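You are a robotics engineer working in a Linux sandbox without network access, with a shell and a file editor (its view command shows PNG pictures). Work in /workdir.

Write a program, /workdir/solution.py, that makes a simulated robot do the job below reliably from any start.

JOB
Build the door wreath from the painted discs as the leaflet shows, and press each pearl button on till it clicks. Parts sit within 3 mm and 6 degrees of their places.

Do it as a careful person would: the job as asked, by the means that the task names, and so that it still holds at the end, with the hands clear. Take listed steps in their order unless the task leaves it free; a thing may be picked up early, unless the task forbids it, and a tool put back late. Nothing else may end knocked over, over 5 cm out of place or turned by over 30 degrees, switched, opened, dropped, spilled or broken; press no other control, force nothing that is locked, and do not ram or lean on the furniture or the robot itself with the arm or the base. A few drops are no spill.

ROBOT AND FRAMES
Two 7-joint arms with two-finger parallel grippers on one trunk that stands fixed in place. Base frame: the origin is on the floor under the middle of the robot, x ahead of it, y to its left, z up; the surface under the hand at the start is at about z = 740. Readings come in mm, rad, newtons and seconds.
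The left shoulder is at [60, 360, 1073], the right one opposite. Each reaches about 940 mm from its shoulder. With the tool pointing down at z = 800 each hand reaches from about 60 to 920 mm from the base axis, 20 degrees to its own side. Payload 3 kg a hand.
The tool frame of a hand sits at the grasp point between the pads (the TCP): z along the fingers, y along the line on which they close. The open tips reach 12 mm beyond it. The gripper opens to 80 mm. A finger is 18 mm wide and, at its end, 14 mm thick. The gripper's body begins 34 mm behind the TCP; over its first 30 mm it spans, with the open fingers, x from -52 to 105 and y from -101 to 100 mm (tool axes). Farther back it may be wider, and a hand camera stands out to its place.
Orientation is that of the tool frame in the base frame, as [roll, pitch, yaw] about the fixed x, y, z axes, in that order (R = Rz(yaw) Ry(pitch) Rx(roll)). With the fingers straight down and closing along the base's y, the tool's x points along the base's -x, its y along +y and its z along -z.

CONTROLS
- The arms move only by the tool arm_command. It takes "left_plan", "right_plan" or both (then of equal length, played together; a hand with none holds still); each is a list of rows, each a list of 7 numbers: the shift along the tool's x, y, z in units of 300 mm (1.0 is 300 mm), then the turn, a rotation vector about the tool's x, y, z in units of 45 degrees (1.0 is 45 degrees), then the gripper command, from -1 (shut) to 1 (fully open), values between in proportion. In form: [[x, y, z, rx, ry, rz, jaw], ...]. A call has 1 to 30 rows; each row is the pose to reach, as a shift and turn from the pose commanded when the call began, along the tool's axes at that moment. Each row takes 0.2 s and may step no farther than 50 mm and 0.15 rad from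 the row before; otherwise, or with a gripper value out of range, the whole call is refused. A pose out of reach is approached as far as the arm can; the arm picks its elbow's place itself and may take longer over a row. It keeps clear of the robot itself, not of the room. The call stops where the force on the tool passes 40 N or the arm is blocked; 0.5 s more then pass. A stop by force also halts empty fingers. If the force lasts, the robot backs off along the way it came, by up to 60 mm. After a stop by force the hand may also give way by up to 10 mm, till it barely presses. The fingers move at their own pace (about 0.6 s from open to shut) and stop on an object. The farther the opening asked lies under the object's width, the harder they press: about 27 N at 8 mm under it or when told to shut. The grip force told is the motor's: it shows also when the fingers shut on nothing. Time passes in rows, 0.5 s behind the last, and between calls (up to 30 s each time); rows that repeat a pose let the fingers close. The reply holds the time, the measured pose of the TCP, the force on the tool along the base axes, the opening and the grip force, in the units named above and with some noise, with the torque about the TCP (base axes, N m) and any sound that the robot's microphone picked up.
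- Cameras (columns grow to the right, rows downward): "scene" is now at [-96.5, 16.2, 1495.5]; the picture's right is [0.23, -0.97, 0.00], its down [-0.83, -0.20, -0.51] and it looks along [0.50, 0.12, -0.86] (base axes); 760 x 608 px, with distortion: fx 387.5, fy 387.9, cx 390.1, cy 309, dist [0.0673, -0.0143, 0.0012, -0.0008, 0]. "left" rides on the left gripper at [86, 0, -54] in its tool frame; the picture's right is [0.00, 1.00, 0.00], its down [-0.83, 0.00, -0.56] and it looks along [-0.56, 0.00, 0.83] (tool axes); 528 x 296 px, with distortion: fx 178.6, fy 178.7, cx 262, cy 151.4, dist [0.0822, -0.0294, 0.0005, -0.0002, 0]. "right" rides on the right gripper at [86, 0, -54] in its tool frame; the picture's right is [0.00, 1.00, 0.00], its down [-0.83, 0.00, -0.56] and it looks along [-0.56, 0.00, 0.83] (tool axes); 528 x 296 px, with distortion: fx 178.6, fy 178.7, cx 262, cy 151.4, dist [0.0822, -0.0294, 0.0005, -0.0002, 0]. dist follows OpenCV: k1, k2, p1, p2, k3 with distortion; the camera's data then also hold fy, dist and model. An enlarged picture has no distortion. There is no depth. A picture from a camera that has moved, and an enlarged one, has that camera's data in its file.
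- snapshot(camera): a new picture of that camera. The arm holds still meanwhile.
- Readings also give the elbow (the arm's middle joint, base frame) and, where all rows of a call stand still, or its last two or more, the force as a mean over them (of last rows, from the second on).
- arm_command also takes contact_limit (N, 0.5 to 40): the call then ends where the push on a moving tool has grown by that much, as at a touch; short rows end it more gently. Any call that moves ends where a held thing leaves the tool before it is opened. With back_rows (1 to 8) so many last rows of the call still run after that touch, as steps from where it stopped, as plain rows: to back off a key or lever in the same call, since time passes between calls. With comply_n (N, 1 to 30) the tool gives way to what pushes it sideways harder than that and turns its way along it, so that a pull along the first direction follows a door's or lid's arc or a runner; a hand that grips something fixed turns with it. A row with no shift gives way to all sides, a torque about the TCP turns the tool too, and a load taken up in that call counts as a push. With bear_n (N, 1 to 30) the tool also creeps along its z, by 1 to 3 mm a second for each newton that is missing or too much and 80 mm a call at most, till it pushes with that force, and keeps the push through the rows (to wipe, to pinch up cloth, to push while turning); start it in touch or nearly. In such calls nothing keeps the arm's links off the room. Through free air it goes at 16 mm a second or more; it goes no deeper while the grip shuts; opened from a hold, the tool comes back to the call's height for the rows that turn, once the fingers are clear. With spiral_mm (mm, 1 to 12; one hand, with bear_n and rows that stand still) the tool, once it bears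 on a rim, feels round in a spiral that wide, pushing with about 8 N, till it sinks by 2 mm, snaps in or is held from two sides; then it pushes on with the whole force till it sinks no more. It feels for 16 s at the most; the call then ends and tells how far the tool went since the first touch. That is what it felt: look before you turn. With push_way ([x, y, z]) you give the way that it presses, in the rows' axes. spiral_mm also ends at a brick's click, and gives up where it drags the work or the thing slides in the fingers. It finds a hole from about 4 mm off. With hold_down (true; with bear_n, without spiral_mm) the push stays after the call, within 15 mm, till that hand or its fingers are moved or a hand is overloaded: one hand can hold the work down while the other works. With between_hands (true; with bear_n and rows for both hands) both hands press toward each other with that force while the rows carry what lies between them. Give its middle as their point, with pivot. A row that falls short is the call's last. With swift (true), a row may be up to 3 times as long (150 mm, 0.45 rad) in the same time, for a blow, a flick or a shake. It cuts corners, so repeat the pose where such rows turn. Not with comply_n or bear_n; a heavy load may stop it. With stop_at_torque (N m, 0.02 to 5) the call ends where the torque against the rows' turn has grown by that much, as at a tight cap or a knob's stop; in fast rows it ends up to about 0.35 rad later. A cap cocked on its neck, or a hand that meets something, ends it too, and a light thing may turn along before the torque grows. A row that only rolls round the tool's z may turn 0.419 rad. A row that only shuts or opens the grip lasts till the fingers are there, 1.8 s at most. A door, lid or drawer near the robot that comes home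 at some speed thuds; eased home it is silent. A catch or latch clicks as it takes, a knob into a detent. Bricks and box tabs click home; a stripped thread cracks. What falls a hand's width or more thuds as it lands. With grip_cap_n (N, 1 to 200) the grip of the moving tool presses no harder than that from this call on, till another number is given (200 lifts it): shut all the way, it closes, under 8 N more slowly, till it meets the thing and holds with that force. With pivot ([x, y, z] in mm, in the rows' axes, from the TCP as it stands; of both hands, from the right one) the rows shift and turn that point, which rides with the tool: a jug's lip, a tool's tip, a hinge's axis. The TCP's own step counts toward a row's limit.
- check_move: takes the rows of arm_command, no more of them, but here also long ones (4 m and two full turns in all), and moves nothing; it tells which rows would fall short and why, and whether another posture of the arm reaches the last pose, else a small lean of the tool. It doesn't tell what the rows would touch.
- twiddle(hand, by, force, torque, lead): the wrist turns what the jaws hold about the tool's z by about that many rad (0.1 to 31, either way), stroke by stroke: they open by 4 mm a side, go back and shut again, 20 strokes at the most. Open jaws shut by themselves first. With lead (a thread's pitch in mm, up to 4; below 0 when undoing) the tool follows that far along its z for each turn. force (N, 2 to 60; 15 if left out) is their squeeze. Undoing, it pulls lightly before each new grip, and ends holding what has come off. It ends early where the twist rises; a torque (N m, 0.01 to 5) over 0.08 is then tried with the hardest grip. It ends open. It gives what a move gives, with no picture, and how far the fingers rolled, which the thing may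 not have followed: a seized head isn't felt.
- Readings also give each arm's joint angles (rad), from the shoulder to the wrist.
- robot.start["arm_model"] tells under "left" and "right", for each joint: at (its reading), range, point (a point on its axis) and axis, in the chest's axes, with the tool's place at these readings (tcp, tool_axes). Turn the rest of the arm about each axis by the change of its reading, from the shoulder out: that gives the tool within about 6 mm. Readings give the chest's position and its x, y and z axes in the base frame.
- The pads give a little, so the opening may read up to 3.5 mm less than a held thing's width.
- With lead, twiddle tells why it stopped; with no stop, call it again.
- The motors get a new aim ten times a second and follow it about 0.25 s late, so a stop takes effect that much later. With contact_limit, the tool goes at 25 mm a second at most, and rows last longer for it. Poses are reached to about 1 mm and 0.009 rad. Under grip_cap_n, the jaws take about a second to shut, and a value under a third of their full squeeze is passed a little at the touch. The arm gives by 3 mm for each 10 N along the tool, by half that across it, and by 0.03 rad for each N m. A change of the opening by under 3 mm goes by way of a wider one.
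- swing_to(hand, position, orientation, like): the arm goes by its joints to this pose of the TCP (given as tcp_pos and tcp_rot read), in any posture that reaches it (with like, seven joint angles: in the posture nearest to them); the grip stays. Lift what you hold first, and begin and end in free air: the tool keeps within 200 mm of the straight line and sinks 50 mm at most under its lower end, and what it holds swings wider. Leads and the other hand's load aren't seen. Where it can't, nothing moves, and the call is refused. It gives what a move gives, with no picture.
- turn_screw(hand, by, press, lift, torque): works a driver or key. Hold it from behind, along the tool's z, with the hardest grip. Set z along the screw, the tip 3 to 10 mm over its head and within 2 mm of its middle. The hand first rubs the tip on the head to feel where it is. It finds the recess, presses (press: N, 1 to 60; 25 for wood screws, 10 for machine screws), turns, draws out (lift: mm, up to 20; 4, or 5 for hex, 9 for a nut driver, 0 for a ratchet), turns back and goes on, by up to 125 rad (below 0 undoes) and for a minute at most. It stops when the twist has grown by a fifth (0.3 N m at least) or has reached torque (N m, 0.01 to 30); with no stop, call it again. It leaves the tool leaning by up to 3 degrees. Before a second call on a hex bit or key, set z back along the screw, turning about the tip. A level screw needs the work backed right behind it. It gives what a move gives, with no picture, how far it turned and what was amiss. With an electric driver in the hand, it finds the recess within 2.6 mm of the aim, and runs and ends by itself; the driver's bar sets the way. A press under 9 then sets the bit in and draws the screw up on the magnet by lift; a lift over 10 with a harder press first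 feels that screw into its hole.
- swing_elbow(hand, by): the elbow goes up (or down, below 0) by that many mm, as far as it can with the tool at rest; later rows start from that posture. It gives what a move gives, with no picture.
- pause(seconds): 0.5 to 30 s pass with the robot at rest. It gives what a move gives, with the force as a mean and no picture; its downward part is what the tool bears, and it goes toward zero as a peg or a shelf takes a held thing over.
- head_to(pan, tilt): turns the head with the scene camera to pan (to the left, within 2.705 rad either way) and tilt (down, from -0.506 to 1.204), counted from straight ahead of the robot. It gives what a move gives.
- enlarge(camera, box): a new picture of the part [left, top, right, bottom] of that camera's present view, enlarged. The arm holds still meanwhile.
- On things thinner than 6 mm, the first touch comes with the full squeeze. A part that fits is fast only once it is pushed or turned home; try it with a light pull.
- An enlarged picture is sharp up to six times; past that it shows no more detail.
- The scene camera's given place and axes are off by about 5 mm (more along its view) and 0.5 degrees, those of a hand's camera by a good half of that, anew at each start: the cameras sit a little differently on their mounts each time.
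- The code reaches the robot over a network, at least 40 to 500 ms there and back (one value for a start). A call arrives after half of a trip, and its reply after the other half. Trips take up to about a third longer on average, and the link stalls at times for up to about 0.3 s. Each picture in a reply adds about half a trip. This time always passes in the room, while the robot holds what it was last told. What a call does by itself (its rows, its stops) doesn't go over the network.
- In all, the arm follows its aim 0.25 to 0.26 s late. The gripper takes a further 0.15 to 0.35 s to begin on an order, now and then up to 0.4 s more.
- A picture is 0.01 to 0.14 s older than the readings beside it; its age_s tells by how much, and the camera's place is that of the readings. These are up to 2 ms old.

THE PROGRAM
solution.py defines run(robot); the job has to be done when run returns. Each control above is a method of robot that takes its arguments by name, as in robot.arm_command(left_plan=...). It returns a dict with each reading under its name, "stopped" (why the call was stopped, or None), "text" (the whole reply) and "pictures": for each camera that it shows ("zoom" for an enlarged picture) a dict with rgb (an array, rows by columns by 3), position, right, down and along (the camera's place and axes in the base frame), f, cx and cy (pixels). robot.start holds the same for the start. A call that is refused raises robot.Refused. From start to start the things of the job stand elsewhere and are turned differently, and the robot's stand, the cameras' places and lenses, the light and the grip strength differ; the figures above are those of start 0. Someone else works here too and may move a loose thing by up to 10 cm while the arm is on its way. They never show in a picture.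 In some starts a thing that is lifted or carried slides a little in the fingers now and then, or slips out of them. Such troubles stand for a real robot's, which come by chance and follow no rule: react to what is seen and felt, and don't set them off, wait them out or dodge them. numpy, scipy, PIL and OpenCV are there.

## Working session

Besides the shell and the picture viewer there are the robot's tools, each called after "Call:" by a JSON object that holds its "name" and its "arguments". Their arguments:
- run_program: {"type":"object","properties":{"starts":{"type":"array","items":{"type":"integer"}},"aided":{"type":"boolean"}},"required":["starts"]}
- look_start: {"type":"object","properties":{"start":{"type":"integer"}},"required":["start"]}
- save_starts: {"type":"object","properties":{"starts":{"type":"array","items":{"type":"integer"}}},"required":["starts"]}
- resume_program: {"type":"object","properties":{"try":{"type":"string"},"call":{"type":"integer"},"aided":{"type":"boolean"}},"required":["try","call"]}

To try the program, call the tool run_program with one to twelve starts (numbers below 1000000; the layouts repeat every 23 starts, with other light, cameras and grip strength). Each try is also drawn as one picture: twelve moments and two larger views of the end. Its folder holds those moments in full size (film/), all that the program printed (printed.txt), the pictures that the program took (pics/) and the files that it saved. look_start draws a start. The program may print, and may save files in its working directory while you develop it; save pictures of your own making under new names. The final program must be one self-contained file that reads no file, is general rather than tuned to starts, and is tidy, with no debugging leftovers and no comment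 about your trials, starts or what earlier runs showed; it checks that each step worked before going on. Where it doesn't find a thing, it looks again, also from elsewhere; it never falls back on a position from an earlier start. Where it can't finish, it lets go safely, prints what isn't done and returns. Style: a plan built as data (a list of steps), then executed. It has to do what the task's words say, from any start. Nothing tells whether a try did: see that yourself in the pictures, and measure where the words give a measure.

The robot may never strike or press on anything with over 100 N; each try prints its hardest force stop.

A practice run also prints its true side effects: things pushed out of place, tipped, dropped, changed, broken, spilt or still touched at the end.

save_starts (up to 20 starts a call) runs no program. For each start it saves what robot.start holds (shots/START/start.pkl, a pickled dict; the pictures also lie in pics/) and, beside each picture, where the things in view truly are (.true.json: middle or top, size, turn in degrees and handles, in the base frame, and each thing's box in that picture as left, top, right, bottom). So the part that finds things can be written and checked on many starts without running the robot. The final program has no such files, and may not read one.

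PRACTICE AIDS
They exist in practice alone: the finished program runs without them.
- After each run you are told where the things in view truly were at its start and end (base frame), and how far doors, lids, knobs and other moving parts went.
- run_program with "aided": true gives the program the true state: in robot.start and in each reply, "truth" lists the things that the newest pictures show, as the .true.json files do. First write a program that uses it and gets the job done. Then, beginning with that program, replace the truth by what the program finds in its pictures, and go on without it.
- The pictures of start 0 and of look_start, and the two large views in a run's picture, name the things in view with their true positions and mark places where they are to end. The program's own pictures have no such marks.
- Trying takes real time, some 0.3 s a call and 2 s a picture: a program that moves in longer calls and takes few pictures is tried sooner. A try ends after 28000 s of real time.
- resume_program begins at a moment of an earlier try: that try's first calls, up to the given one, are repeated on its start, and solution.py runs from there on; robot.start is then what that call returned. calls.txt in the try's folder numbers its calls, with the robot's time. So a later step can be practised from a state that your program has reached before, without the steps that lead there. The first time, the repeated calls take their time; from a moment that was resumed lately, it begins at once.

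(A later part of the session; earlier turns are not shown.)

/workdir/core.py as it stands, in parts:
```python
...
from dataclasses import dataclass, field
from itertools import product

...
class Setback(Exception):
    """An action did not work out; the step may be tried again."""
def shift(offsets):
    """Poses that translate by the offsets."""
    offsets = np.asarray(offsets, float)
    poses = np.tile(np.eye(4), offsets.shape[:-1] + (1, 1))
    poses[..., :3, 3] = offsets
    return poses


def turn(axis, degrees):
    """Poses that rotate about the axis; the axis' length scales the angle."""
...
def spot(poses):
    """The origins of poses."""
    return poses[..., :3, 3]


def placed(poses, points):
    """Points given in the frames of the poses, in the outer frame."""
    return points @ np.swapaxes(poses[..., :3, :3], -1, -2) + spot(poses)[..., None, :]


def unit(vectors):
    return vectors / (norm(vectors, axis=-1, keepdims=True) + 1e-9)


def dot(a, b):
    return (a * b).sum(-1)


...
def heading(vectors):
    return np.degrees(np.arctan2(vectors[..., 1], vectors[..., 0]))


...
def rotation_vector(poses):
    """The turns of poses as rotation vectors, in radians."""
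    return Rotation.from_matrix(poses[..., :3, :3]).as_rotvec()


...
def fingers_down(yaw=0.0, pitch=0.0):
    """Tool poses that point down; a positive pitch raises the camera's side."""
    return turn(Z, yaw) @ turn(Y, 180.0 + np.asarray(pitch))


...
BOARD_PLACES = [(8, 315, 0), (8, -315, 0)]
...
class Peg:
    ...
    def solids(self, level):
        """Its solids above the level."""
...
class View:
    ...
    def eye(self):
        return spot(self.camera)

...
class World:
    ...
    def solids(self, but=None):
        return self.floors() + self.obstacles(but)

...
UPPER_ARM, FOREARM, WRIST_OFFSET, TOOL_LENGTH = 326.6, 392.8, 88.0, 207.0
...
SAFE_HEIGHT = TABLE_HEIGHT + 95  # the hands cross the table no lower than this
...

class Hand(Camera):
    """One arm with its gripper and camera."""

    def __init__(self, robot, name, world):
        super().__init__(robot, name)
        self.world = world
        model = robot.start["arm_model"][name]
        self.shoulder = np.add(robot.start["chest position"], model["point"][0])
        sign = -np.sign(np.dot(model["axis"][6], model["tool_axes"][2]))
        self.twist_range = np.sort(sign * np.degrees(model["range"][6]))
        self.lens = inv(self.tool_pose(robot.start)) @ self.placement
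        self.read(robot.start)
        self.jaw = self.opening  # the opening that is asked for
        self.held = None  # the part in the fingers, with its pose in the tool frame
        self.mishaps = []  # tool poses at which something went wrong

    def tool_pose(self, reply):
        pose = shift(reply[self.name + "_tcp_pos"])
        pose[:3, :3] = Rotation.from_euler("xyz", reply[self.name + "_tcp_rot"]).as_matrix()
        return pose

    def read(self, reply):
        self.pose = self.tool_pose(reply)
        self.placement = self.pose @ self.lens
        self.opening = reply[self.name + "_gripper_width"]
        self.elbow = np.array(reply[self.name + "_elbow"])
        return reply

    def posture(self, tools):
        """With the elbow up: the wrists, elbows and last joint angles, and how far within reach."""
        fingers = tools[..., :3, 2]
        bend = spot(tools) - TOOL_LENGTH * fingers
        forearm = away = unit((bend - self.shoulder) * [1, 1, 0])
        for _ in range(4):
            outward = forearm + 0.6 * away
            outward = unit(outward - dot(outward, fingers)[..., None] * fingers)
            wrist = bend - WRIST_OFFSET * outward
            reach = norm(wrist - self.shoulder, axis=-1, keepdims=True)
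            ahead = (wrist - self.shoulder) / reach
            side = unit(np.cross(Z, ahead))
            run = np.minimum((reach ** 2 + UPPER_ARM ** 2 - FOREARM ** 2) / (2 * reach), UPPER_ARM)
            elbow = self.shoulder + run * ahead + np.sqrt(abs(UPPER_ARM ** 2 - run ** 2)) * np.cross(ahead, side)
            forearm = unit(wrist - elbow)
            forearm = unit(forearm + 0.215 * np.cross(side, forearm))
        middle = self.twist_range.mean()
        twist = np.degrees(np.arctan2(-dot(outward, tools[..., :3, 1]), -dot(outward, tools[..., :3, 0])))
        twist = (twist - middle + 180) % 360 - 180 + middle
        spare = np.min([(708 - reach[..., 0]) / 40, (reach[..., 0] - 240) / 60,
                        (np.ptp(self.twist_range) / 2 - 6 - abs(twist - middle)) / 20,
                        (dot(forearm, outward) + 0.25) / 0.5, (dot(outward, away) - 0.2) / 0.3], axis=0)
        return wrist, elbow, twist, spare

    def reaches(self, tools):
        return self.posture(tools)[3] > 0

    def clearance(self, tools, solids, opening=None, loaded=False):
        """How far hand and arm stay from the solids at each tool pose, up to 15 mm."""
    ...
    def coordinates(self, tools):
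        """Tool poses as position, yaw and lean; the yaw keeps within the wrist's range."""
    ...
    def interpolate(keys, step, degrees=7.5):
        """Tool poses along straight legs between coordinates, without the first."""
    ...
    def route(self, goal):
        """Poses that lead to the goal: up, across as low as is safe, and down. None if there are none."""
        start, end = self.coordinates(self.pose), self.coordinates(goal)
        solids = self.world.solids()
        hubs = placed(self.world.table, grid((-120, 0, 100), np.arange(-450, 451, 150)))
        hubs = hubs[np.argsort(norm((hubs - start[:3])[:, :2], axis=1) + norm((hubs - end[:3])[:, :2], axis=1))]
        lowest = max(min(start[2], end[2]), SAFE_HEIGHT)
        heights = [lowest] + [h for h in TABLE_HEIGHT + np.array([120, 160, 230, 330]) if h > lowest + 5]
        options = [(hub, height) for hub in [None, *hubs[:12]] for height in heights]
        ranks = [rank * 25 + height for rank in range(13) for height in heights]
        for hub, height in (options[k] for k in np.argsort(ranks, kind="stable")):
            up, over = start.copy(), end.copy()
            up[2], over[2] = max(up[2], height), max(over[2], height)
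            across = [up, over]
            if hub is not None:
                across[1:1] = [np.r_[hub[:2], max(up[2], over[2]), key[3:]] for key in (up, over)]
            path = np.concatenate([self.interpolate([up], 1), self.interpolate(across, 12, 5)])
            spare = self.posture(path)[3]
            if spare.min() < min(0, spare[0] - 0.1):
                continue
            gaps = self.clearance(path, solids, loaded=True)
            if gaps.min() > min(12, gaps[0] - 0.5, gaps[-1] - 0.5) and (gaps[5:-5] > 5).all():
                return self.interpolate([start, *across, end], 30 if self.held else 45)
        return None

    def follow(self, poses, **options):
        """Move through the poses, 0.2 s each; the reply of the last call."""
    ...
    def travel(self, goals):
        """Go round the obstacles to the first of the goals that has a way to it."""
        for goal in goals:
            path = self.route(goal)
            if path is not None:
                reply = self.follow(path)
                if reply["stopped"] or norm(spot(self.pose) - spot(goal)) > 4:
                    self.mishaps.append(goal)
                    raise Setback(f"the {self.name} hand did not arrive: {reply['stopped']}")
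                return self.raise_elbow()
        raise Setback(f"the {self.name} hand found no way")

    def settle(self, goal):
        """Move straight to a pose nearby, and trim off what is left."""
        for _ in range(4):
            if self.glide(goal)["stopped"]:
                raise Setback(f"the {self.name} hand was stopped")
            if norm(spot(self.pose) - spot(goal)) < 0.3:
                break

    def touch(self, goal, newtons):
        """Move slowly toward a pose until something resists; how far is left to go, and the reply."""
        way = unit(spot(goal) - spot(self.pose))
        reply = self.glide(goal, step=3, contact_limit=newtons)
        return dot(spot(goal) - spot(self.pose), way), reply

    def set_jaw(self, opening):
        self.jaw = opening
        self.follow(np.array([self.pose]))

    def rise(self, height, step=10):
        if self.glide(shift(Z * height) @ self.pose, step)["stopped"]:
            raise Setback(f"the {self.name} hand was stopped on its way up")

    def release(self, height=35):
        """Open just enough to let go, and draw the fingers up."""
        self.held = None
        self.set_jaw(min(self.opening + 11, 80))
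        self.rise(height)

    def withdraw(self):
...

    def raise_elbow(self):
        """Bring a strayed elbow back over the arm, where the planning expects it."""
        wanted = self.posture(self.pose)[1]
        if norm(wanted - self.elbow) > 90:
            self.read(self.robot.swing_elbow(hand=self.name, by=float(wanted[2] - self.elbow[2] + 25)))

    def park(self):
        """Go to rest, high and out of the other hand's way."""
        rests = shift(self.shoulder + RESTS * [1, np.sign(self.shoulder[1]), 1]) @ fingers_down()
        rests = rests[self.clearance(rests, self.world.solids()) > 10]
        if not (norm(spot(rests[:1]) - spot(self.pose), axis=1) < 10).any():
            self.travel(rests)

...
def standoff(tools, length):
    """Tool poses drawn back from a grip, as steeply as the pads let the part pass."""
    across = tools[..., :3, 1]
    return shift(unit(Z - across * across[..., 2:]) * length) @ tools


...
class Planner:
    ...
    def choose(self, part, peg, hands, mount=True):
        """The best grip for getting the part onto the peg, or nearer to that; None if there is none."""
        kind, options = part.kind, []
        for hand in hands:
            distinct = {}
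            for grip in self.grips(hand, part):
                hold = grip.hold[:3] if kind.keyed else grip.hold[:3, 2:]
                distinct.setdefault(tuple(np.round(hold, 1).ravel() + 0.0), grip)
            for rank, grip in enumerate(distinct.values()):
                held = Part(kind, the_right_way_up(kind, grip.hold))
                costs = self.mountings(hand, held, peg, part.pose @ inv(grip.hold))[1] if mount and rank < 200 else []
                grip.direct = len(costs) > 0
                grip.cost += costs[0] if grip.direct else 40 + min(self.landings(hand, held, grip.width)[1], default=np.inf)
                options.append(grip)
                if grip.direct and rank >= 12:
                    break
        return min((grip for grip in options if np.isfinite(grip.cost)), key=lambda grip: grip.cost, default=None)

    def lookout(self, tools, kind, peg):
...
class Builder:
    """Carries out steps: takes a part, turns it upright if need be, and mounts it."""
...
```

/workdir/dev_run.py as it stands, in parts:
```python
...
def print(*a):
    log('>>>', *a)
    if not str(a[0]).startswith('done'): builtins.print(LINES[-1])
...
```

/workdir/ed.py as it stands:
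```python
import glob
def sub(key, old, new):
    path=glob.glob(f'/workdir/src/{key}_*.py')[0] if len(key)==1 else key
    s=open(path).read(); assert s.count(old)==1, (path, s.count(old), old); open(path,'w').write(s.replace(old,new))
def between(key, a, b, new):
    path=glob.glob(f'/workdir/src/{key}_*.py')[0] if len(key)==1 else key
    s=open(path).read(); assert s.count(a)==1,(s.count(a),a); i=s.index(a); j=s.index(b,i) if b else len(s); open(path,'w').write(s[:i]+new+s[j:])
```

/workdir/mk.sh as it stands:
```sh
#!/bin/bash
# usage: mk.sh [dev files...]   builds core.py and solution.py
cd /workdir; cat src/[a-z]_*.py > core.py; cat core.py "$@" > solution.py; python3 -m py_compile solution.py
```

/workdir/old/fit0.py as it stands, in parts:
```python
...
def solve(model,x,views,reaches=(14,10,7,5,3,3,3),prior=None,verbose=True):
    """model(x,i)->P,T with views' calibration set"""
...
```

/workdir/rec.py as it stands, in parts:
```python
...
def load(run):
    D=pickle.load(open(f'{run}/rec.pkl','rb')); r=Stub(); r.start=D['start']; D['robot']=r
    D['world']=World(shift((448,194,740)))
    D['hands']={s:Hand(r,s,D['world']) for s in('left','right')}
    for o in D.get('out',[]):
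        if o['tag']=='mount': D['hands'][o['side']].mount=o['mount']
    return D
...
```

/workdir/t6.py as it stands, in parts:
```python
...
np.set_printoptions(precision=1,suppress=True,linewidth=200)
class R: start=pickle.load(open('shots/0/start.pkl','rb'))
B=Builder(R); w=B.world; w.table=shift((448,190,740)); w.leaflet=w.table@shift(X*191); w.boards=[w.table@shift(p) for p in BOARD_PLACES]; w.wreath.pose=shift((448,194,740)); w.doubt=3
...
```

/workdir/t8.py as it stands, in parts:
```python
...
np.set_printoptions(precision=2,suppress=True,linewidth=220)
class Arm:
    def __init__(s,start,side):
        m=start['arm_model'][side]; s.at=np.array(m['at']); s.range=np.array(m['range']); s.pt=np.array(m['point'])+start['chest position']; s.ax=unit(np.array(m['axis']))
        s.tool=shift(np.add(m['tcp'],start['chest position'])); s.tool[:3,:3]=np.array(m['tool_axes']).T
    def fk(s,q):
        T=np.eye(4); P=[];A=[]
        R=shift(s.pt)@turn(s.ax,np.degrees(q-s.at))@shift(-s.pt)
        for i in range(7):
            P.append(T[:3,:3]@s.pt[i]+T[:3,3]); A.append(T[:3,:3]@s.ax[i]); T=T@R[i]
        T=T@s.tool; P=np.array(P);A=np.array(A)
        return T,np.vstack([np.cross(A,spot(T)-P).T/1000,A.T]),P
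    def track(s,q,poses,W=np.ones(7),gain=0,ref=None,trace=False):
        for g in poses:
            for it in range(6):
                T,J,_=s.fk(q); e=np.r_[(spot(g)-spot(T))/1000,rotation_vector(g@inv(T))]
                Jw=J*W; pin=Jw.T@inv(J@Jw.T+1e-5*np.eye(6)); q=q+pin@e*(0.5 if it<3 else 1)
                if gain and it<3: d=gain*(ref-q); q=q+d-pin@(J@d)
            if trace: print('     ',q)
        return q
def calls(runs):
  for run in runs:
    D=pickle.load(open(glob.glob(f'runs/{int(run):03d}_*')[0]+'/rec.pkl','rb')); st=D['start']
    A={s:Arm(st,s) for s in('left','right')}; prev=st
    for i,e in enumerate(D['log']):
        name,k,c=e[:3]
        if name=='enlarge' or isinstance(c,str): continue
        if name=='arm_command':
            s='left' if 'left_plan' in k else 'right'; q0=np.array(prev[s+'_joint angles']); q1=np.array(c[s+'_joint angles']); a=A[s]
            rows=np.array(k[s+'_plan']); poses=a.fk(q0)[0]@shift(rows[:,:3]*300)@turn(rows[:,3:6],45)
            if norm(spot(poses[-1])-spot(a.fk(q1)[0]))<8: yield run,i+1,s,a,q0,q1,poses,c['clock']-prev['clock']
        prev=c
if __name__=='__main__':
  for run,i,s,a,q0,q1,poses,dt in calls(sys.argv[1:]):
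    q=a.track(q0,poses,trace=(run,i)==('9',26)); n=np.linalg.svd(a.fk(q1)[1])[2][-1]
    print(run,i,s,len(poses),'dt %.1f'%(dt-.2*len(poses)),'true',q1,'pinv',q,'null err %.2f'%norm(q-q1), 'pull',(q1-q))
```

```bash
cd /workdir; python3 - <<'EOF'
from ed import *
sub('e','''class Hand(Camera):''','''class Arm:
    """The joints of one arm."""

    def __init__(self, start, name):
        model = start["arm_model"][name]
        self.zero, self.ranges = np.array(model["at"]), np.array(model["range"])
        self.points, self.axes = np.add(model["point"], start["chest position"]), unit(np.array(model["axis"]))
        self.tool = shift(np.add(model["tcp"], start["chest position"]))
        self.tool[:3, :3] = np.transpose(model["tool_axes"])

    def chain(self, joints):
        """The tool pose, the joints' places, and the Jacobian in metres and radians."""
        links = shift(self.points) @ turn(self.axes, np.degrees(joints - self.zero)) @ shift(-self.points)
        links = np.array(list(accumulate(links, np.matmul)))
        points, axes = placed(links, self.points[:, None])[:, 0], dot(links[:, :3, :3], self.axes[:, None])
        tool = links[-1] @ self.tool
        return tool, points, np.c_[np.cross(axes, spot(tool) - points) / 1000, axes].T

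    def toward(self, joints, goal, shares=(0.35, 0.5, 1), weights=1.0):
        """The joints after the least motion that takes the tool to a pose nearby, as the robot moves."""
        for share in shares:
            tool, _, jacobian = self.chain(joints)
            error = np.r_[(spot(goal) - spot(tool)) / 1000, rotation_vector(goal @ inv(tool))]
            eased = jacobian * weights
            joints = joints + share * eased.T @ np.linalg.solve(eased @ jacobian.T + 1e-5 * np.eye(6), error)
        return joints

    def elbow_up(self, goal, twist):
        """The joints that reach the pose with the elbow over the arm and the wrist unrolled."""
        bearing = heading(spot(goal) - TOOL_LENGTH * goal[:3, 2] - self.points[0])
        joints = np.array([-np.radians(bearing), 0.3, 0, 2.2, 0, 0.7, np.radians(twist)])
        for _ in range(12):
            joints = self.toward(joints * [1, 1, 0.5, 1, 0.9, 1, 1], goal, (0.3, 0.3), np.array([1, 1, 0.2, 1, 0.5, 1, 1]))
        return self.toward(joints, goal, (0.5, 0.5, 1, 1))


class Hand(Camera):''')
sub('a','from itertools import product','from itertools import accumulate, product')
between('e','''        model = robot.start["arm_model"][name]
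        self.shoulder''','        self.lens = inv','''        self.arm = Arm(robot.start, name)
        self.shoulder, self.twist_range = self.arm.points[0], np.degrees(self.arm.ranges[6])
''')
sub('e','''        self.elbow = np.array(reply[self.name + "_elbow"])
''','''        self.joints = np.array(reply[self.name + "_joint angles"])
''')
sub('e','(dot(forearm, outward) + 0.25) / 0.5','(dot(forearm, outward) + 0.1) / 0.6')
between('e','''            if path is not None:
                reply = self.follow(path)''','    def settle','''            if path is not None:
                return self.traverse(path)
        raise Setback(f"the {self.name} hand found no way")

    def traverse(self, path):
        """Follow a route, halting high up to mend the posture where it strays from the planned one."""
        goal = path[-1]
        while len(path):
            joints, count, strays = self.joints, 0, False
            while count < len(path) and not strays:
                joints = self.arm.toward(joints, path[count])
                strays = path[count, 2, 3] > SAFE_HEIGHT - 1 and self.strayed(joints)
                count += 1
            stopped = self.follow(path[:count])["stopped"]
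            if stopped or norm(spot(self.pose) - spot(path[count - 1])) > 4:
                self.mishaps.append(goal)
                raise Setback(f"the {self.name} hand did not arrive: {stopped or 'the arm fell short'}")
            path = path[count:]
            if strays:
                self.mend_posture()

    def strayed(self, joints):
        tool, points, _ = self.arm.chain(joints)
        wrist, elbow = self.posture(tool)[:2]
        return (norm(points[3] - elbow) > 90 or norm(points[4] - wrist) > 45
                or abs(joints - self.arm.ranges.T).min() < 0.06)

    def mend_posture(self):
        """Bring elbow and wrist back to where the planning expects them; the tool stays."""
        joints = self.arm.elbow_up(self.pose, self.posture(self.pose)[2])
        if norm(joints - self.joints) > 0.25:
            angles = Rotation.from_matrix(self.pose[:3, :3]).as_euler("xyz")
            self.read(self.robot.swing_to(hand=self.name, position=spot(self.pose).tolist(),
                                          orientation=angles.tolist(), like=joints.tolist()))

''')
between('e','    def raise_elbow','    def park','')
EOF
./mk.sh dev_run.py; cat > t9.py <<'EOF'
# offline random travel test with the simulated controller
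import pickle, time
from core import *
np.set_printoptions(precision=2,suppress=True,linewidth=200)
S=pickle.load(open('shots/0/start.pkl','rb'))
class R:
    start=S; n=0; m=0; dev=[]; q={s:np.array(S[s+'_joint angles']) for s in('left','right')}; arm={s:Arm(S,s) for s in('left','right')}
    def rep(s,side):
        T=s.arm[side].chain(s.q[side])[0]
        return {side+'_tcp_pos':spot(T),side+'_tcp_rot':Rotation.from_matrix(T[:3,:3]).as_euler('xyz'),side+'_gripper_width':40,side+'_joint angles':s.q[side],'stopped':None}
    def arm_command(s,**k):
        side='left' if 'left_plan' in k else 'right'; rows=np.array(k[side+'_plan']); a=s.arm[side]; s.n+=1
        for p in a.chain(s.q[side])[0]@shift(rows[:,:3]*300)@turn(rows[:,3:6],45):
            s.q[side]=q=a.toward(s.q[side],p,(.2,.25,.33,.5,1,1))
            if (q<a.ranges[:,0]).any() or (q>a.ranges[:,1]).any(): print('LIMIT',q,spot(p))
        return s.rep(side)
    def swing_to(s,hand,position,orientation,like):
        a=s.arm[hand]; q0,q1=s.q[hand],np.array(like); T=a.chain(q0)[0]; M=a.chain((q0+q1)/2)[0]; e=norm(spot(a.chain(q1)[0])-position); s.m+=1
        s.dev.append((norm(q1-q0),norm(spot(M)-spot(T)),(spot(M)-spot(T))[2],np.degrees(norm(rotation_vector(M@inv(T)))),e))
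        s.q[hand]=q1
        if s.dev[-1][1]>20 or e>1 or H.strayed(q1): print('big',np.array(s.dev[-1]),q0,q1,H.strayed(q1))
        return s.rep(hand)
r=R(); B=Builder(r); w=B.world; w.table=shift((448,190,740)); w.leaflet=w.table@shift(X*191); w.boards=[w.table@shift(p) for p in BOARD_PLACES]; w.wreath.pose=shift((448,194,740)); w.doubt=3
H=B.hands[0]; rng=np.random.default_rng(0); N=0; t=time.time(); fails=0
while N<300:
    g=shift((rng.uniform(260,700),rng.uniform(-300,720),rng.uniform(800,850)))@fingers_down(rng.uniform(0,360),rng.choice([0,0,0,10,-10,20,-28,35,55]))
    if not H.reaches(g) or H.clearance(g[None],w.solids())[0]<10: continue
    N+=1
    try: H.travel([g])
    except Setback as e: fails+=1; print(e,H.coordinates(H.pose),H.coordinates(g))
d=np.array(r.dev); print(N,fails,r.n,r.m,time.time()-t,np.percentile(d,[5,50,90,100],axis=0))
EOF
python3 t9.py | tail -40
```

```text
LIMIT [ 0.49  0.29 -0.14  2.43 -1.69  0.17  2.11] [500.   148.9  832.82]
LIMIT [ 0.49  0.28 -0.14  2.43 -1.68  0.17  2.09] [500.  148.9 835. ]
big [  1.64  26.4  -22.47   4.12   0.  ] [-0.57  0.38  0.94  2.51 -0.68  0.5  -1.78] [ 0.47  0.2  -0.    2.55 -0.    0.39 -2.27] False
big [  1.32  22.43 -18.29   3.3    0.  ] [ 0.91  0.42 -0.87  2.45 -0.34  0.74 -0.31] [ 0.03  0.27 -0.03  2.41 -0.72  0.89 -0.04] False
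big [ 1.5   4.49 -3.9   0.6   0.  ] [ 1.8   0.06 -1.06  2.71 -1.35  0.32 -0.09] [ 0.74  0.03 -0.01  2.7  -1.39  0.37 -0.07] True
big [  2.9   51.8  -34.92  10.14   0.  ] [ 1.53  0.3  -1.26  2.9   0.3  -0.04  0.39] [-0.07  0.05 -0.02  2.77 -1.34  0.21  1.6 ] True
LIMIT [ 0.05  0.01  0.08  2.8  -1.4   0.38  2.21] [420.05 307.23 840.8 ]
LIMIT [ 0.08 -0.    0.12  2.81 -1.38  0.44  2.38] [412.97 293.21 840.66]
LIMIT [ 0.04  0.03  0.08  2.77 -1.43  0.41  2.36] [430.48 316.61 840.66]
LIMIT [ 0.    0.06  0.04  2.73 -1.48  0.38  2.32] [448.   340.   840.66]
LIMIT [-0.01  0.06  0.03  2.73 -1.44  0.36  2.15] [448.   340.   840.66]
LIMIT [ 2.98  0.36 -2.14  2.92 -0.63  0.16  1.56] [336.55  96.45 900.  ]
big [  3.27 103.63 -85.99  15.75   0.  ] [ 2.98  0.36 -2.14  2.92 -0.63  0.16  1.56] [ 0.72 -0.19  0.04  2.84 -1.19  0.38  1.95] False
LIMIT [ 0.69 -0.06  0.05  2.79 -1.41  0.36  2.16] [336.55  96.45 866.93]
LIMIT [ 0.68  0.07  0.05  2.74 -1.61  0.36  2.37] [336.55  96.45 833.85]
LIMIT [ 0.68  0.07  0.05  2.74 -1.6   0.36  2.36] [336.55  96.45 835.  ]
LIMIT [ 0.63  0.14  0.01  2.65 -1.45  0.28  2.17] [376.41  88.22 835.  ]
big [  1.25  23.61 -19.71   3.64   0.  ] [ 0.01  0.5   0.76  2.37  0.67  0.05 -0.8 ] [ 0.7   0.38  0.09  2.28  1.29  0.3  -1.22] True
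big [  1.19  21.62 -18.05   2.9    0.  ] [ 0.74  0.44 -0.83  2.45 -0.9   0.63 -0.8 ] [-0.05  0.31 -0.05  2.41 -1.19  0.87 -0.64] False
big [ 0.51  5.35 -4.85  0.66  0.  ] [ 0.5   0.56 -0.03  1.95 -1.49  0.12 -0.21] [ 0.78  0.59 -0.35  1.98 -1.28 -0.01 -0.3 ] True
big [  1.82  24.61 -20.86   4.03   0.  ] [ 1.34  0.29 -1.05  2.66  0.75  0.38  0.83] [0.15 0.12 0.   2.71 0.05 0.27 1.33] False
big [  0.99  21.68 -18.59   2.77   0.  ] [ 0.72  0.87  0.63  1.51 -0.53  1.26  0.06] [ 1.21  0.75 -0.    1.54 -0.04  1.17 -0.21] False
big [ 0.25  0.91 -0.83  0.09  0.  ] [ 0.79  0.4   0.23  2.27  1.74  0.52 -0.15] [ 0.96  0.39  0.06  2.28  1.77  0.58 -0.13] True
big [ 0.26  0.6  -0.53  0.08  0.  ] [-0.13  0.25  0.25  2.48  1.39  0.19 -0.79] [ 0.05  0.24  0.06  2.47  1.42  0.22 -0.81] True
big [0.58 1.61 1.46 0.22 0.  ] [-0.36 -0.18 -0.44  2.84  1.61  0.06 -1.89] [-0.77 -0.17 -0.03  2.84  1.63  0.12 -1.88] True
big [ 0.82  5.6  -4.93  0.66  0.  ] [ 0.37  0.25 -0.6   2.54 -1.61  0.41 -0.71] [-0.2   0.2  -0.03  2.54 -1.66  0.53 -0.72] True
big [  1.79  28.31 -23.71   4.51   0.  ] [ 0.9   0.33 -1.07  2.61  0.33  0.48  1.5 ] [-0.28  0.14 -0.01  2.62 -0.33  0.48  1.98] False
big [  1.    23.44 -20.26   2.89   0.  ] [ 0.24  0.99  0.66  1.34 -0.33  1.19  0.33] [0.68 0.86 0.03 1.35 0.23 1.18 0.05] False
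big [ 0.26  0.72 -0.63  0.09  0.  ] [ 0.85  0.3   0.12  2.41 -1.45  0.39 -1.58] [ 1.03  0.29 -0.06  2.41 -1.41  0.35 -1.59] True
big [ 0.32  1.42 -1.25  0.18  0.  ] [0.46 0.38 0.31 2.31 1.33 0.17 0.47] [0.67 0.36 0.09 2.3  1.41 0.24 0.44] True
big [ 0.59  2.08 -1.7   0.3   0.  ] [ 0.59  0.18 -0.46  2.65 -1.17  0.09 -1.45] [ 0.18  0.17 -0.06  2.64 -1.28  0.15 -1.38] True
the left hand found no way [295.9   27.99 848.86  21.61 -12.89  32.54] [ 421.22   53.55  813.12 -247.95    9.27    3.75]
big [  1.08  20.79 -19.35   2.59   0.  ] [-0.05  0.62  0.67  1.83 -0.36  0.77 -0.44] [ 0.54  0.51  0.02  1.84  0.17  0.74 -0.77] False
big [  1.56  23.96 -20.09   3.68   0.  ] [-0.81  0.35  0.97  2.55 -0.09  0.52 -1.12] [ 0.21  0.19  0.02  2.53  0.47  0.57 -1.52] False
big [  1.25  23.36 -19.55   3.41   0.  ] [ 1.32  0.45 -0.81  2.44 -0.77  0.14 -0.74] [ 0.55  0.32 -0.07  2.37 -1.26  0.38 -0.43] False
big [  1.07  20.68 -17.81   2.73   0.  ] [ 0.38  0.7   0.54  1.86 -0.85  0.62 -1.1 ] [ 0.93  0.6  -0.04  1.92 -0.26  0.45 -1.46] False
300 2 693 79 16.60693621635437 [[  0.27   0.71 -21.95   0.09   0.  ]
 [  1.01  16.53 -14.     2.27   0.  ]
 [  1.57  24.02  -0.12   3.64   0.  ]
 [  3.27 103.63  16.18  15.75   0.  ]]
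```

```bash
cd /workdir; python3 - <<'EOF'
from ed import *
between('e','    def toward(self','class Hand(Camera)','''    def toward(self, joints, goal, shares=(0.35, 0.5, 1)):
        """The joints after the least motion that takes the tool to a pose nearby, as the robot moves."""
        for share in shares:
            tool, jacobian = self.chain(joints)
            error = np.r_[(spot(goal) - spot(tool)) / 1000, rotation_vector(goal @ inv(tool))]
            joints = joints + share * jacobian.T @ np.linalg.solve(jacobian @ jacobian.T + 1e-5 * np.eye(6), error)
        return joints

    def eased(self, joints):
        """The joints a step nearer to elbow up, wrist unrolled and off the limits; the tool stays."""
        tool, jacobian = self.chain(joints)
        idle = np.linalg.svd(jacobian)[2][-1]
        rolls = np.array([0, 0, 1.5, 0, 1, 0, 0])
        excess = joints - np.clip(joints, *(self.ranges + [0.2, -0.2]).T)
        slope, bend = idle @ (rolls * joints + 20 * excess), idle ** 2 @ (rolls + 20 * (excess != 0))
        return self.toward(joints - idle * np.clip(slope / (bend + 0.1), -0.25, 0.25), tool, [1])

    def leeway(self, joints):
        """How far the joints are from the nearest limit."""
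        return min((joints - self.ranges[:, 0]).min(), (self.ranges[:, 1] - joints).min())


''')
sub('e','''"""The tool pose, the joints' places, and the Jacobian in metres and radians."""''','''"""The tool pose, and the Jacobian in metres and radians."""''')
sub('e','return tool, points, np.c_','return tool, np.c_')
between('e','    def traverse(self','    def settle','''    def traverse(self, path):
        """Follow a route, halting high up to mend the posture where the arm would drift out of it."""
        arm, goal = self.arm, path[-1]
        while len(path):
            drifting = planned = self.joints
            for count, pose in enumerate(path, 1):
                drifting, planned = arm.toward(drifting, pose), arm.eased(arm.toward(planned, pose))
                drift = norm(drifting - planned)
                strays = drift > 1 or (drift > 0.15 and arm.leeway(drifting) < min(0.12, arm.leeway(planned)))
                if strays and pose[2, 3] > SAFE_HEIGHT - 1:
                    break
            stopped = self.follow(path[:count])["stopped"]
            if stopped or norm(spot(self.pose) - spot(pose)) > 4:
                self.mishaps.append(goal)
                raise Setback(f"the {self.name} hand did not arrive: {stopped or 'the arm fell short'}")
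            if strays and pose[2, 3] > SAFE_HEIGHT - 1:
                self.swing(planned)
            path = path[count:]

    def swing(self, joints):
        """Change to another posture with the same tool pose, in steps so that the tool hardly sags."""
        position, angles = spot(self.pose), Rotation.from_matrix(self.pose[:3, :3]).as_euler("xyz")
        for like in np.linspace(self.joints, joints, int(norm(joints - self.joints) / 0.65) + 2)[1:]:
            self.read(self.robot.swing_to(hand=self.name, position=position.tolist(),
                                          orientation=angles.tolist(), like=like.tolist()))

''')
s=open('t9.py').read()
s=s.replace("q0,q1=s.q[hand],np.array(like); T=a.chain(q0)[0];","q0=s.q[hand]; T=a.chain(q0)[0]; q1=a.toward(np.array(like),T,(.5,1,1,1));").replace("if s.dev[-1][1]>20 or e>1 or H.strayed(q1): print('big',np.array(s.dev[-1]),q0,q1,H.strayed(q1))","if s.dev[-1][1]>12 or e>1: print('big',np.array(s.dev[-1]),q0,q1)")
s=s.replace("    except Setback","""    except Setback""").replace("    try: H.travel([g])","""    try:
        H.travel([g]); a=H.arm; L=np.array(list(accumulate(shift(a.points)@turn(a.axes,np.degrees(H.joints-a.zero))@shift(-a.points),np.matmul))); P=placed(L,a.points[:,None])[:,0]; wr,el=H.posture(H.pose)[:2]
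        E.append((norm(P[3]-el),norm(P[4]-wr),abs(H.joints[4]),a.leeway(H.joints)))""").replace("fails=0","fails=0; E=[]")+"print(np.percentile(E,[0,5,50,90,97,100],axis=0))\n"
open('t9.py','w').write(s)
EOF
./mk.sh dev_run.py; python3 t9.py | tail -40
```

```text
the left hand found no way [ 494.85   84.99  835.65 -104.63   33.87   -8.84] [560.2  559.27 828.87 185.78   3.52 -34.82]
LIMIT [ 0.24  0.01 -0.11  2.8  -1.39  0.38  2.21] [420.05 307.23 840.8 ]
LIMIT [ 0.28 -0.   -0.07  2.81 -1.38  0.44  2.38] [412.97 293.21 840.66]
LIMIT [ 0.23  0.03 -0.11  2.77 -1.43  0.41  2.35] [430.48 316.61 840.66]
LIMIT [ 0.19  0.06 -0.15  2.73 -1.47  0.37  2.32] [448.   340.   840.66]
LIMIT [ 0.18  0.06 -0.16  2.73 -1.43  0.35  2.15] [448.   340.   840.66]
LIMIT [ 0.5  -0.06  0.24  2.79 -1.4   0.35  2.16] [336.55  96.45 866.93]
LIMIT [ 0.49  0.07  0.24  2.74 -1.61  0.37  2.37] [336.55  96.45 833.85]
LIMIT [ 0.49  0.07  0.24  2.74 -1.61  0.37  2.36] [336.55  96.45 835.  ]
LIMIT [ 0.44  0.14  0.2   2.65 -1.46  0.3   2.18] [376.41  88.22 835.  ]
big [  1.67  57.51 -41.67  10.48   0.45] [ 1.11  0.29 -0.61  2.44 -2.07  0.03 -0.62] [ 1.78  0.74 -1.29  2.61 -1.11 -0.48 -1.31]
the left hand found no way [295.9   27.99 848.86  21.61 -12.89  32.54] [ 421.22   53.55  813.12 -247.95    9.27    3.75]
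300 2 484 152 17.16919255256653 [[ 0.39  0.45 -4.51  0.05  0.  ]
 [ 0.52  2.25 -1.71  0.34  0.  ]
 [ 0.56  4.32  0.48  0.63  0.  ]
 [ 1.67 57.51  3.24 10.48  0.45]]
[[  0.08   0.04   0.    -0.31]
 [  1.86   0.84   0.02   0.21]
 [ 25.57  12.35   0.28   0.69]
 [ 78.1   32.88   0.84   1.03]
 [162.35  56.6    1.38   1.09]
 [344.69  97.58   2.18   1.15]]
```

```bash
cd /workdir; python3 - <<'EOF'
from ed import *
between('e','''        spare = np.min([(708''','        return wrist, elbow','''        sideways = unit(np.cross(fingers, away))
        flexion = dot(forearm, np.cross(sideways, fingers)) - 0.3 * abs(dot(forearm, sideways))
        spare = np.min([(708 - reach[..., 0]) / 40, (reach[..., 0] - 240) / 60, (flexion + 0.05) / 0.4,
                        (np.ptp(self.twist_range) / 2 - 8 - abs(twist - middle)) / 20], axis=0)
''')
sub('e','''        hubs = hubs[np.argsort(norm((hubs - start[:3])[:, :2], axis=1) + norm((hubs - end[:3])[:, :2], axis=1))]
''','''        hubs = hubs[np.argsort(norm((hubs - start[:3])[:, :2], axis=1) + norm((hubs - end[:3])[:, :2], axis=1))]
        hubs = [None, end, start, *hubs[:10]]
''')
sub('e','for hub in [None, *hubs[:12]] for height','for hub in hubs for height')
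sub('e','ranks = [rank * 25 + height for rank in range(13)','ranks = [rank * 25 + height for rank in range(len(hubs))')
sub('e','max(up[2], over[2]), key[3:]] for key','max(up[2], over[2]), key[3], 0, 0] for key')
sub('e','''                return self.interpolate([start, *across, end], 30 if self.held else 45)
''','''                path = self.interpolate([start, *across, end], 30 if self.held else 45)
                if self.arm.can_follow(self.joints, path):
                    return path
''')
sub('e','''    def leeway(self''','''    def can_follow(self, joints, poses):
        """Whether the arm gets through the poses within its limits and without flipping its wrist."""
        least, most = min(self.leeway(joints) - 0.02, 0.03), max(abs(joints[4]) + 0.1, 1.4)
        for pose in poses:
            joints = self.eased(self.toward(joints, pose))
            if self.leeway(joints) < least or abs(joints[4]) > most:
                return False
        return True

    def leeway(self''')
sub('h','''        return min((grip for grip in options if np.isfinite(grip.cost)), key=lambda grip: grip.cost, default=None)
''','''        for grip in sorted(options, key=lambda grip: grip.cost)[:12]:
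            if np.isfinite(grip.cost) and grip.hand.route(standoff(part.pose @ inv(grip.hold), 45)) is not None:
                return grip
        return None
''')
EOF
./mk.sh dev_run.py; python3 t9.py | tail -40; cat > t10.py <<'EOF'
import pickle
from core import *
S=pickle.load(open('shots/0/start.pkl','rb'))
class R: start=S
h=Hand(R,'left',None); np.set_printoptions(precision=1,suppress=True,linewidth=200)
ds=np.arange(200,960,40); print('      ',ds*1.)
for nm,yaw in (('radial',0),('lateral',90)):
  for p in ((-55,-35,-21,-7,0,7,21,35,55) if yaw==0 else (14,28,42,55)):
    print(nm,p,np.clip(h.posture(shift(np.c_[60+ds,360+0*ds,760+0*ds])@fingers_down(yaw,p)@turn(Z,yaw))[3],-1,1))
EOF
python3 t10.py
```

```text
the left hand found no way [512.15 489.45 842.64 -49.96  -7.66  -6.43] [412.97 293.21 840.66  49.98  21.44 -18.  ]
300 1 463 112 21.832164764404297 [[ 0.5   0.67 -5.08  0.11  0.  ]
 [ 0.51  2.32 -2.05  0.35  0.  ]
 [ 0.53  5.22 -0.59  0.67  0.  ]
 [ 0.58  6.34  2.81  1.03  0.  ]]
[[  0.06   0.04   0.     0.17]
 [  1.19   0.51   0.01   0.28]
 [ 23.53  11.33   0.25   0.71]
 [ 70.59  24.15   0.68   1.03]
 [ 87.72  32.92   0.99   1.09]
 [167.33  55.11   1.36   1.15]]
       [200. 240. 280. 320. 360. 400. 440. 480. 520. 560. 600. 640. 680. 720. 760. 800. 840. 880. 920.]
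radial -55 [ 0.5 -1.  -1.  -1.  -1.  -1.  -1.  -1.  -1.  -1.  -1.  -1.  -0.8 -0.6 -0.3  0.  -0.7 -0.2 -1. ]
radial -35 [-1.  -1.  -1.  -1.  -1.  -0.8 -0.7 -0.5 -0.3 -0.1 -1.  -0.8 -0.6 -0.4 -0.1  0.1  0.5 -0.2 -1. ]
radial -21 [-0.8 -0.7 -0.5 -0.3 -0.2 -1.  -0.9 -0.7 -0.5 -0.3 -0.1  0.1  0.3  0.5  0.8  1.   0.2 -0.8 -1. ]
radial -7 [-1.  -1.  -0.8 -0.5 -0.3 -0.1  0.1  0.3  0.5  0.6  0.8  1.   1.   1.   1.   0.3 -0.7 -1.  -1. ]
radial 0 [-1.  -0.9 -0.3  0.   0.2  0.4  0.6  0.8  0.9  1.   1.   1.   1.   1.   0.7 -0.3 -1.  -1.  -1. ]
radial 7 [-1.  -0.6 -0.   0.5  0.7  0.9  1.   1.   1.   1.   1.   1.   1.   1.   0.1 -0.9 -1.  -1.  -1. ]
radial 21 [-0.5  0.1  0.8  1.   1.   1.   1.   1.   1.   1.   1.   1.   0.8 -0.2 -1.  -1.  -1.  -1.  -1. ]
radial 35 [ 0.4  1.   1.   1.   1.   1.   1.   1.   1.   1.   1.   0.4 -0.6 -1.  -1.  -1.  -1.  -1.  -1. ]
radial 55 [ 1.   1.   1.   1.   1.   1.   1.   1.   1.   0.5 -0.5 -1.  -1.  -1.  -1.  -1.  -1.  -1.  -1. ]
lateral 14 [-1.  -0.7 -0.2  0.   0.2  0.3  0.5  0.7  0.8  1.   1.   1.   1.   1.   0.6 -0.4 -1.  -1.  -1. ]
lateral 28 [-0.9 -0.4  0.1  0.2  0.3  0.4  0.6  0.7  0.9  1.   1.   1.   1.   1.   0.4 -0.5 -1.  -1.  -1. ]
lateral 42 [-0.5  0.   0.2  0.3  0.4  0.5  0.6  0.7  0.9  1.   1.   1.   1.   1.   0.2 -0.8 -1.  -1.  -1. ]
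lateral 55 [ 0.1  0.1  0.1  0.2  0.3  0.4  0.5  0.6  0.8  0.9  1.   1.   1.   0.7 -0.2 -1.  -1.  -1.  -1. ]
```

```bash
cd /workdir; ls; wc -l src/*.py; cat mk.sh; cat dev_run.py; cat ed.py
```

```text
__pycache__
calls.py
core.py
dev_collect.py
dev_rec.py
dev_run.py
ed.py
mk.sh
mont.py
old
ov.py
pics
rec.py
runs
shots
solution.py
src
start0
t1.py
t10.py
t2.py
t3.py
t4.py
t5.py
t6.py
t7.py
t8.py
t9.py
v
   90 src/a_geometry.py
  192 src/b_shapes.py
  223 src/c_vision.py
  192 src/d_world.py
  345 src/e_hands.py
   98 src/f_finding.py
  252 src/g_survey.py
  187 src/h_planning.py
  190 src/i_builder.py
 1769 total
#!/bin/bash
# usage: mk.sh [dev files...]   builds core.py and solution.py
cd /workdir; cat src/[a-z]_*.py > core.py; cat core.py "$@" > solution.py; python3 -m py_compile solution.py

# ======================================================================== development only
import pickle, time, traceback, sys, os, builtins
np.set_printoptions(precision=1, suppress=True, linewidth=220)
TRUTH = {}; SPY = [None]; OVER = []; LINES = []
def log(*a):
    line = '[%d %.0fs] ' % (SPY[0].n, SPY[0].clock) + ' '.join(str(x) for x in a); LINES.append(line)
def print(*a):
    log('>>>', *a)
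    if not str(a[0]).startswith('done'): builtins.print(LINES[-1])
class Spy:
    def __init__(s, robot):
        s.robot = robot; s.start = robot.start; s.Refused = robot.Refused; s.n = 0; s.clock = 0; s.log = []; s.pics = 0; s.things = []; s.note(robot.start)
    def note(s, r):
        t = r.get('truth'); t = t['things'] if isinstance(t, dict) else t
        if t: s.things = t
    def __getattr__(s, name):
        f = getattr(s.robot, name)
        def call(**k):
            try: r = f(**k)
            except s.Refused as e:
                s.log.append((name, k, str(e))); log('REFUSED', name, e); raise
            s.n += 1; s.clock = r.get('clock', s.clock); s.note(r); s.pics += len(r.get('pictures', {}))
            c = dict(r); c['pictures'] = {n: {**p, 'rgb': cv2.imencode('.png', p['rgb'])[1]} for n, p in r.get('pictures', {}).items()}
            s.log.append((name, k, c))
            if r.get('stopped') and 'as much as was asked' not in r['stopped']: log('STOPPED', r['stopped'])
            if 'heard' in r.get('text', ''): log('HEARD', r['text'][r['text'].index('heard'):][:60].split('\n')[0])
            return r
        return call
def near_truth(p):
    if not SPY[0].things: return ''
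    t = min(SPY[0].things, key=lambda t: norm(t['centre'] - p)); d = p - t['centre']
    return 'TRUE %s err %s tilt %s' % (t['name'], d, t['tilt']) if norm(d) < 30 else 'true?'
def overlay(v, shape, pose, text):
    im = np.ascontiguousarray(v.rgb[:, :, ::-1]).astype(np.uint8)
    for u in v.project(shape.edges(v, pose)[0]): cv2.circle(im, (int(u[0] * 16), int(u[1] * 16)), 14, (255, 0, 0), -1, cv2.LINE_AA, 4)
    cv2.putText(im, text, (4, 18), 0, .6, (0, 0, 255), 2)
    OVER.append((SPY[0].n, text, cv2.imencode('.jpg', im)[1]))
_locate = locate; LAST = [None]
def locate(shape, views, guesses, *a, **k):
    pose, fit = _locate(shape, views, guesses, *a, **k); f = sys._getframe(1); who = f.f_code.co_name
    kind = [k for k in KINDS if k.shape is shape]; nm = kind[0].name if kind else ''
    if who == 'examine':
        who = f.f_back.f_code.co_name; m = Part(kind[0], pose).middle
        log('  ', who, nm, views[-1].source.name, len(views), m, 'tilt %.0f fit %.2f' % (tilt(pose), fit), near_truth(m))
    elif who == 'check_grip':
        h = f.f_locals['hand']; a, b = h.held, Part(kind[0], inv(h.pose) @ pose)
        log('  ', who, nm, 'was', a.middle, 'moved', b.middle - a.middle, 'turned', np.degrees(rotation_vector(b.pose @ inv(a.pose))), 'fit %.2f' % fit, 'w', h.opening)
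    elif who in ('check_peg', 'confirm', 'check_seat'):
        log('  ', who, nm, 'moved', spot(pose) - spot(guesses[0]), 'turn %.1f' % np.degrees(norm(rotation_vector(inv(guesses[0]) @ pose))), 'fit %.2f' % fit)
    else: log('  ', who, nm, spot(pose), 'yaw %.1f fit %.2f' % (heading(pose[:3, 0]), fit))
    for v in views[-2:] if who == 'measure' else views[-1:]: overlay(v, shape, pose, '%d %s %s %.2f' % (SPY[0].n, who, nm, fit))
    return pose, fit
def trace(cls, name, before=None, after=None):
    f = getattr(cls, name)
    def g(*a, **k):
        if before: log(name, before(*a, **k))
        t = time.process_time(); r = f(*a, **k)
        if after: log('  ', name, after(r, *a, **k), '(%.1f cpu)' % (time.process_time() - t))
        return r
    setattr(cls, name, g)
trace(Hand, 'touch', after=lambda r, h, goal, n: 'left %.1f off %s limit %s force %s' % (r[0], spot(h.pose) - spot(goal), n, r[1][h.name + '_wrist_force']))
trace(Hand, 'calibrate', after=lambda r, h, p: '%s %s %s %s' % (h.name, spot(h.mount), np.degrees(rotation_vector(h.mount)), near_truth(p.middle)))
trace(Surveyor, 'survey', before=lambda s: '', after=lambda r, s: 'missing %s' % [(k.name, s.world.missing(k)) for k in KINDS if s.world.missing(k)])
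trace(Planner, 'choose', after=lambda g, s, part, *a, **k: '%s at %s tilt %.0f: ' % (part.kind.name, part.middle, tilt(part.pose)) + ('None' if g is None else '%s direct %s cost %.1f width %s play %s tool %s' % (g.hand.name, g.direct, g.cost, g.width, g.play, g.hand.coordinates(part.pose @ inv(g.hold)))))
trace(Builder, 'pick', after=lambda r, s, part, g: 'width %s held %s lean %.0f' % (g.hand.opening, g.hand.held.middle, 180 - tilt(g.hand.held.pose)))
trace(Builder, 'put_down', before=lambda s, h, p: h.name, after=lambda r, s, h, p: '%s tool %s' % (s.world.parts[-1].middle, h.coordinates(h.pose)))
trace(Builder, 'slide_on', before=lambda s, h, tool, p: '%s %s' % (h.name, h.coordinates(tool)))
_hue = Surveyor.petal_hue
def petal_hue(part, view):
    r = _hue(part, view); line = '   hue %.2f %.2f cast %.2f %.2f %s' % (*r, *view.source.cast, near_truth(part.middle))
    if not LINES[-1].endswith(line): log(line)
    return r
Surveyor.petal_hue = staticmethod(petal_hue)
_run = run
def run(robot):
    robot = SPY[0] = Spy(robot); t = time.time(); c = time.process_time()
    try: _run(robot)
    except Exception: print(traceback.format_exc()[-1200:])
    builtins.print('END calls %d pics %d robot %.0fs real %.0fs cpu %.0fs done %d' % (robot.n, robot.pics, robot.clock, time.time() - t, time.process_time() - c, sum('>>> done' in l for l in LINES)))
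    open('log.txt', 'w').write('\n'.join(LINES) + '\n')
    if not os.environ.get('REPLAY'): pickle.dump(dict(start=robot.start, log=robot.log), open('rec.pkl', 'wb'))
    pickle.dump(OVER, open('over.pkl', 'wb'))
import glob
def sub(key, old, new):
    path=glob.glob(f'/workdir/src/{key}_*.py')[0] if len(key)==1 else key
    s=open(path).read(); assert s.count(old)==1, (path, s.count(old), old); open(path,'w').write(s.replace(old,new))
def between(key, a, b, new):
    path=glob.glob(f'/workdir/src/{key}_*.py')[0] if len(key)==1 else key
    s=open(path).read(); assert s.count(a)==1,(s.count(a),a); i=s.index(a); j=s.index(b,i) if b else len(s); open(path,'w').write(s[:i]+new+s[j:])
```

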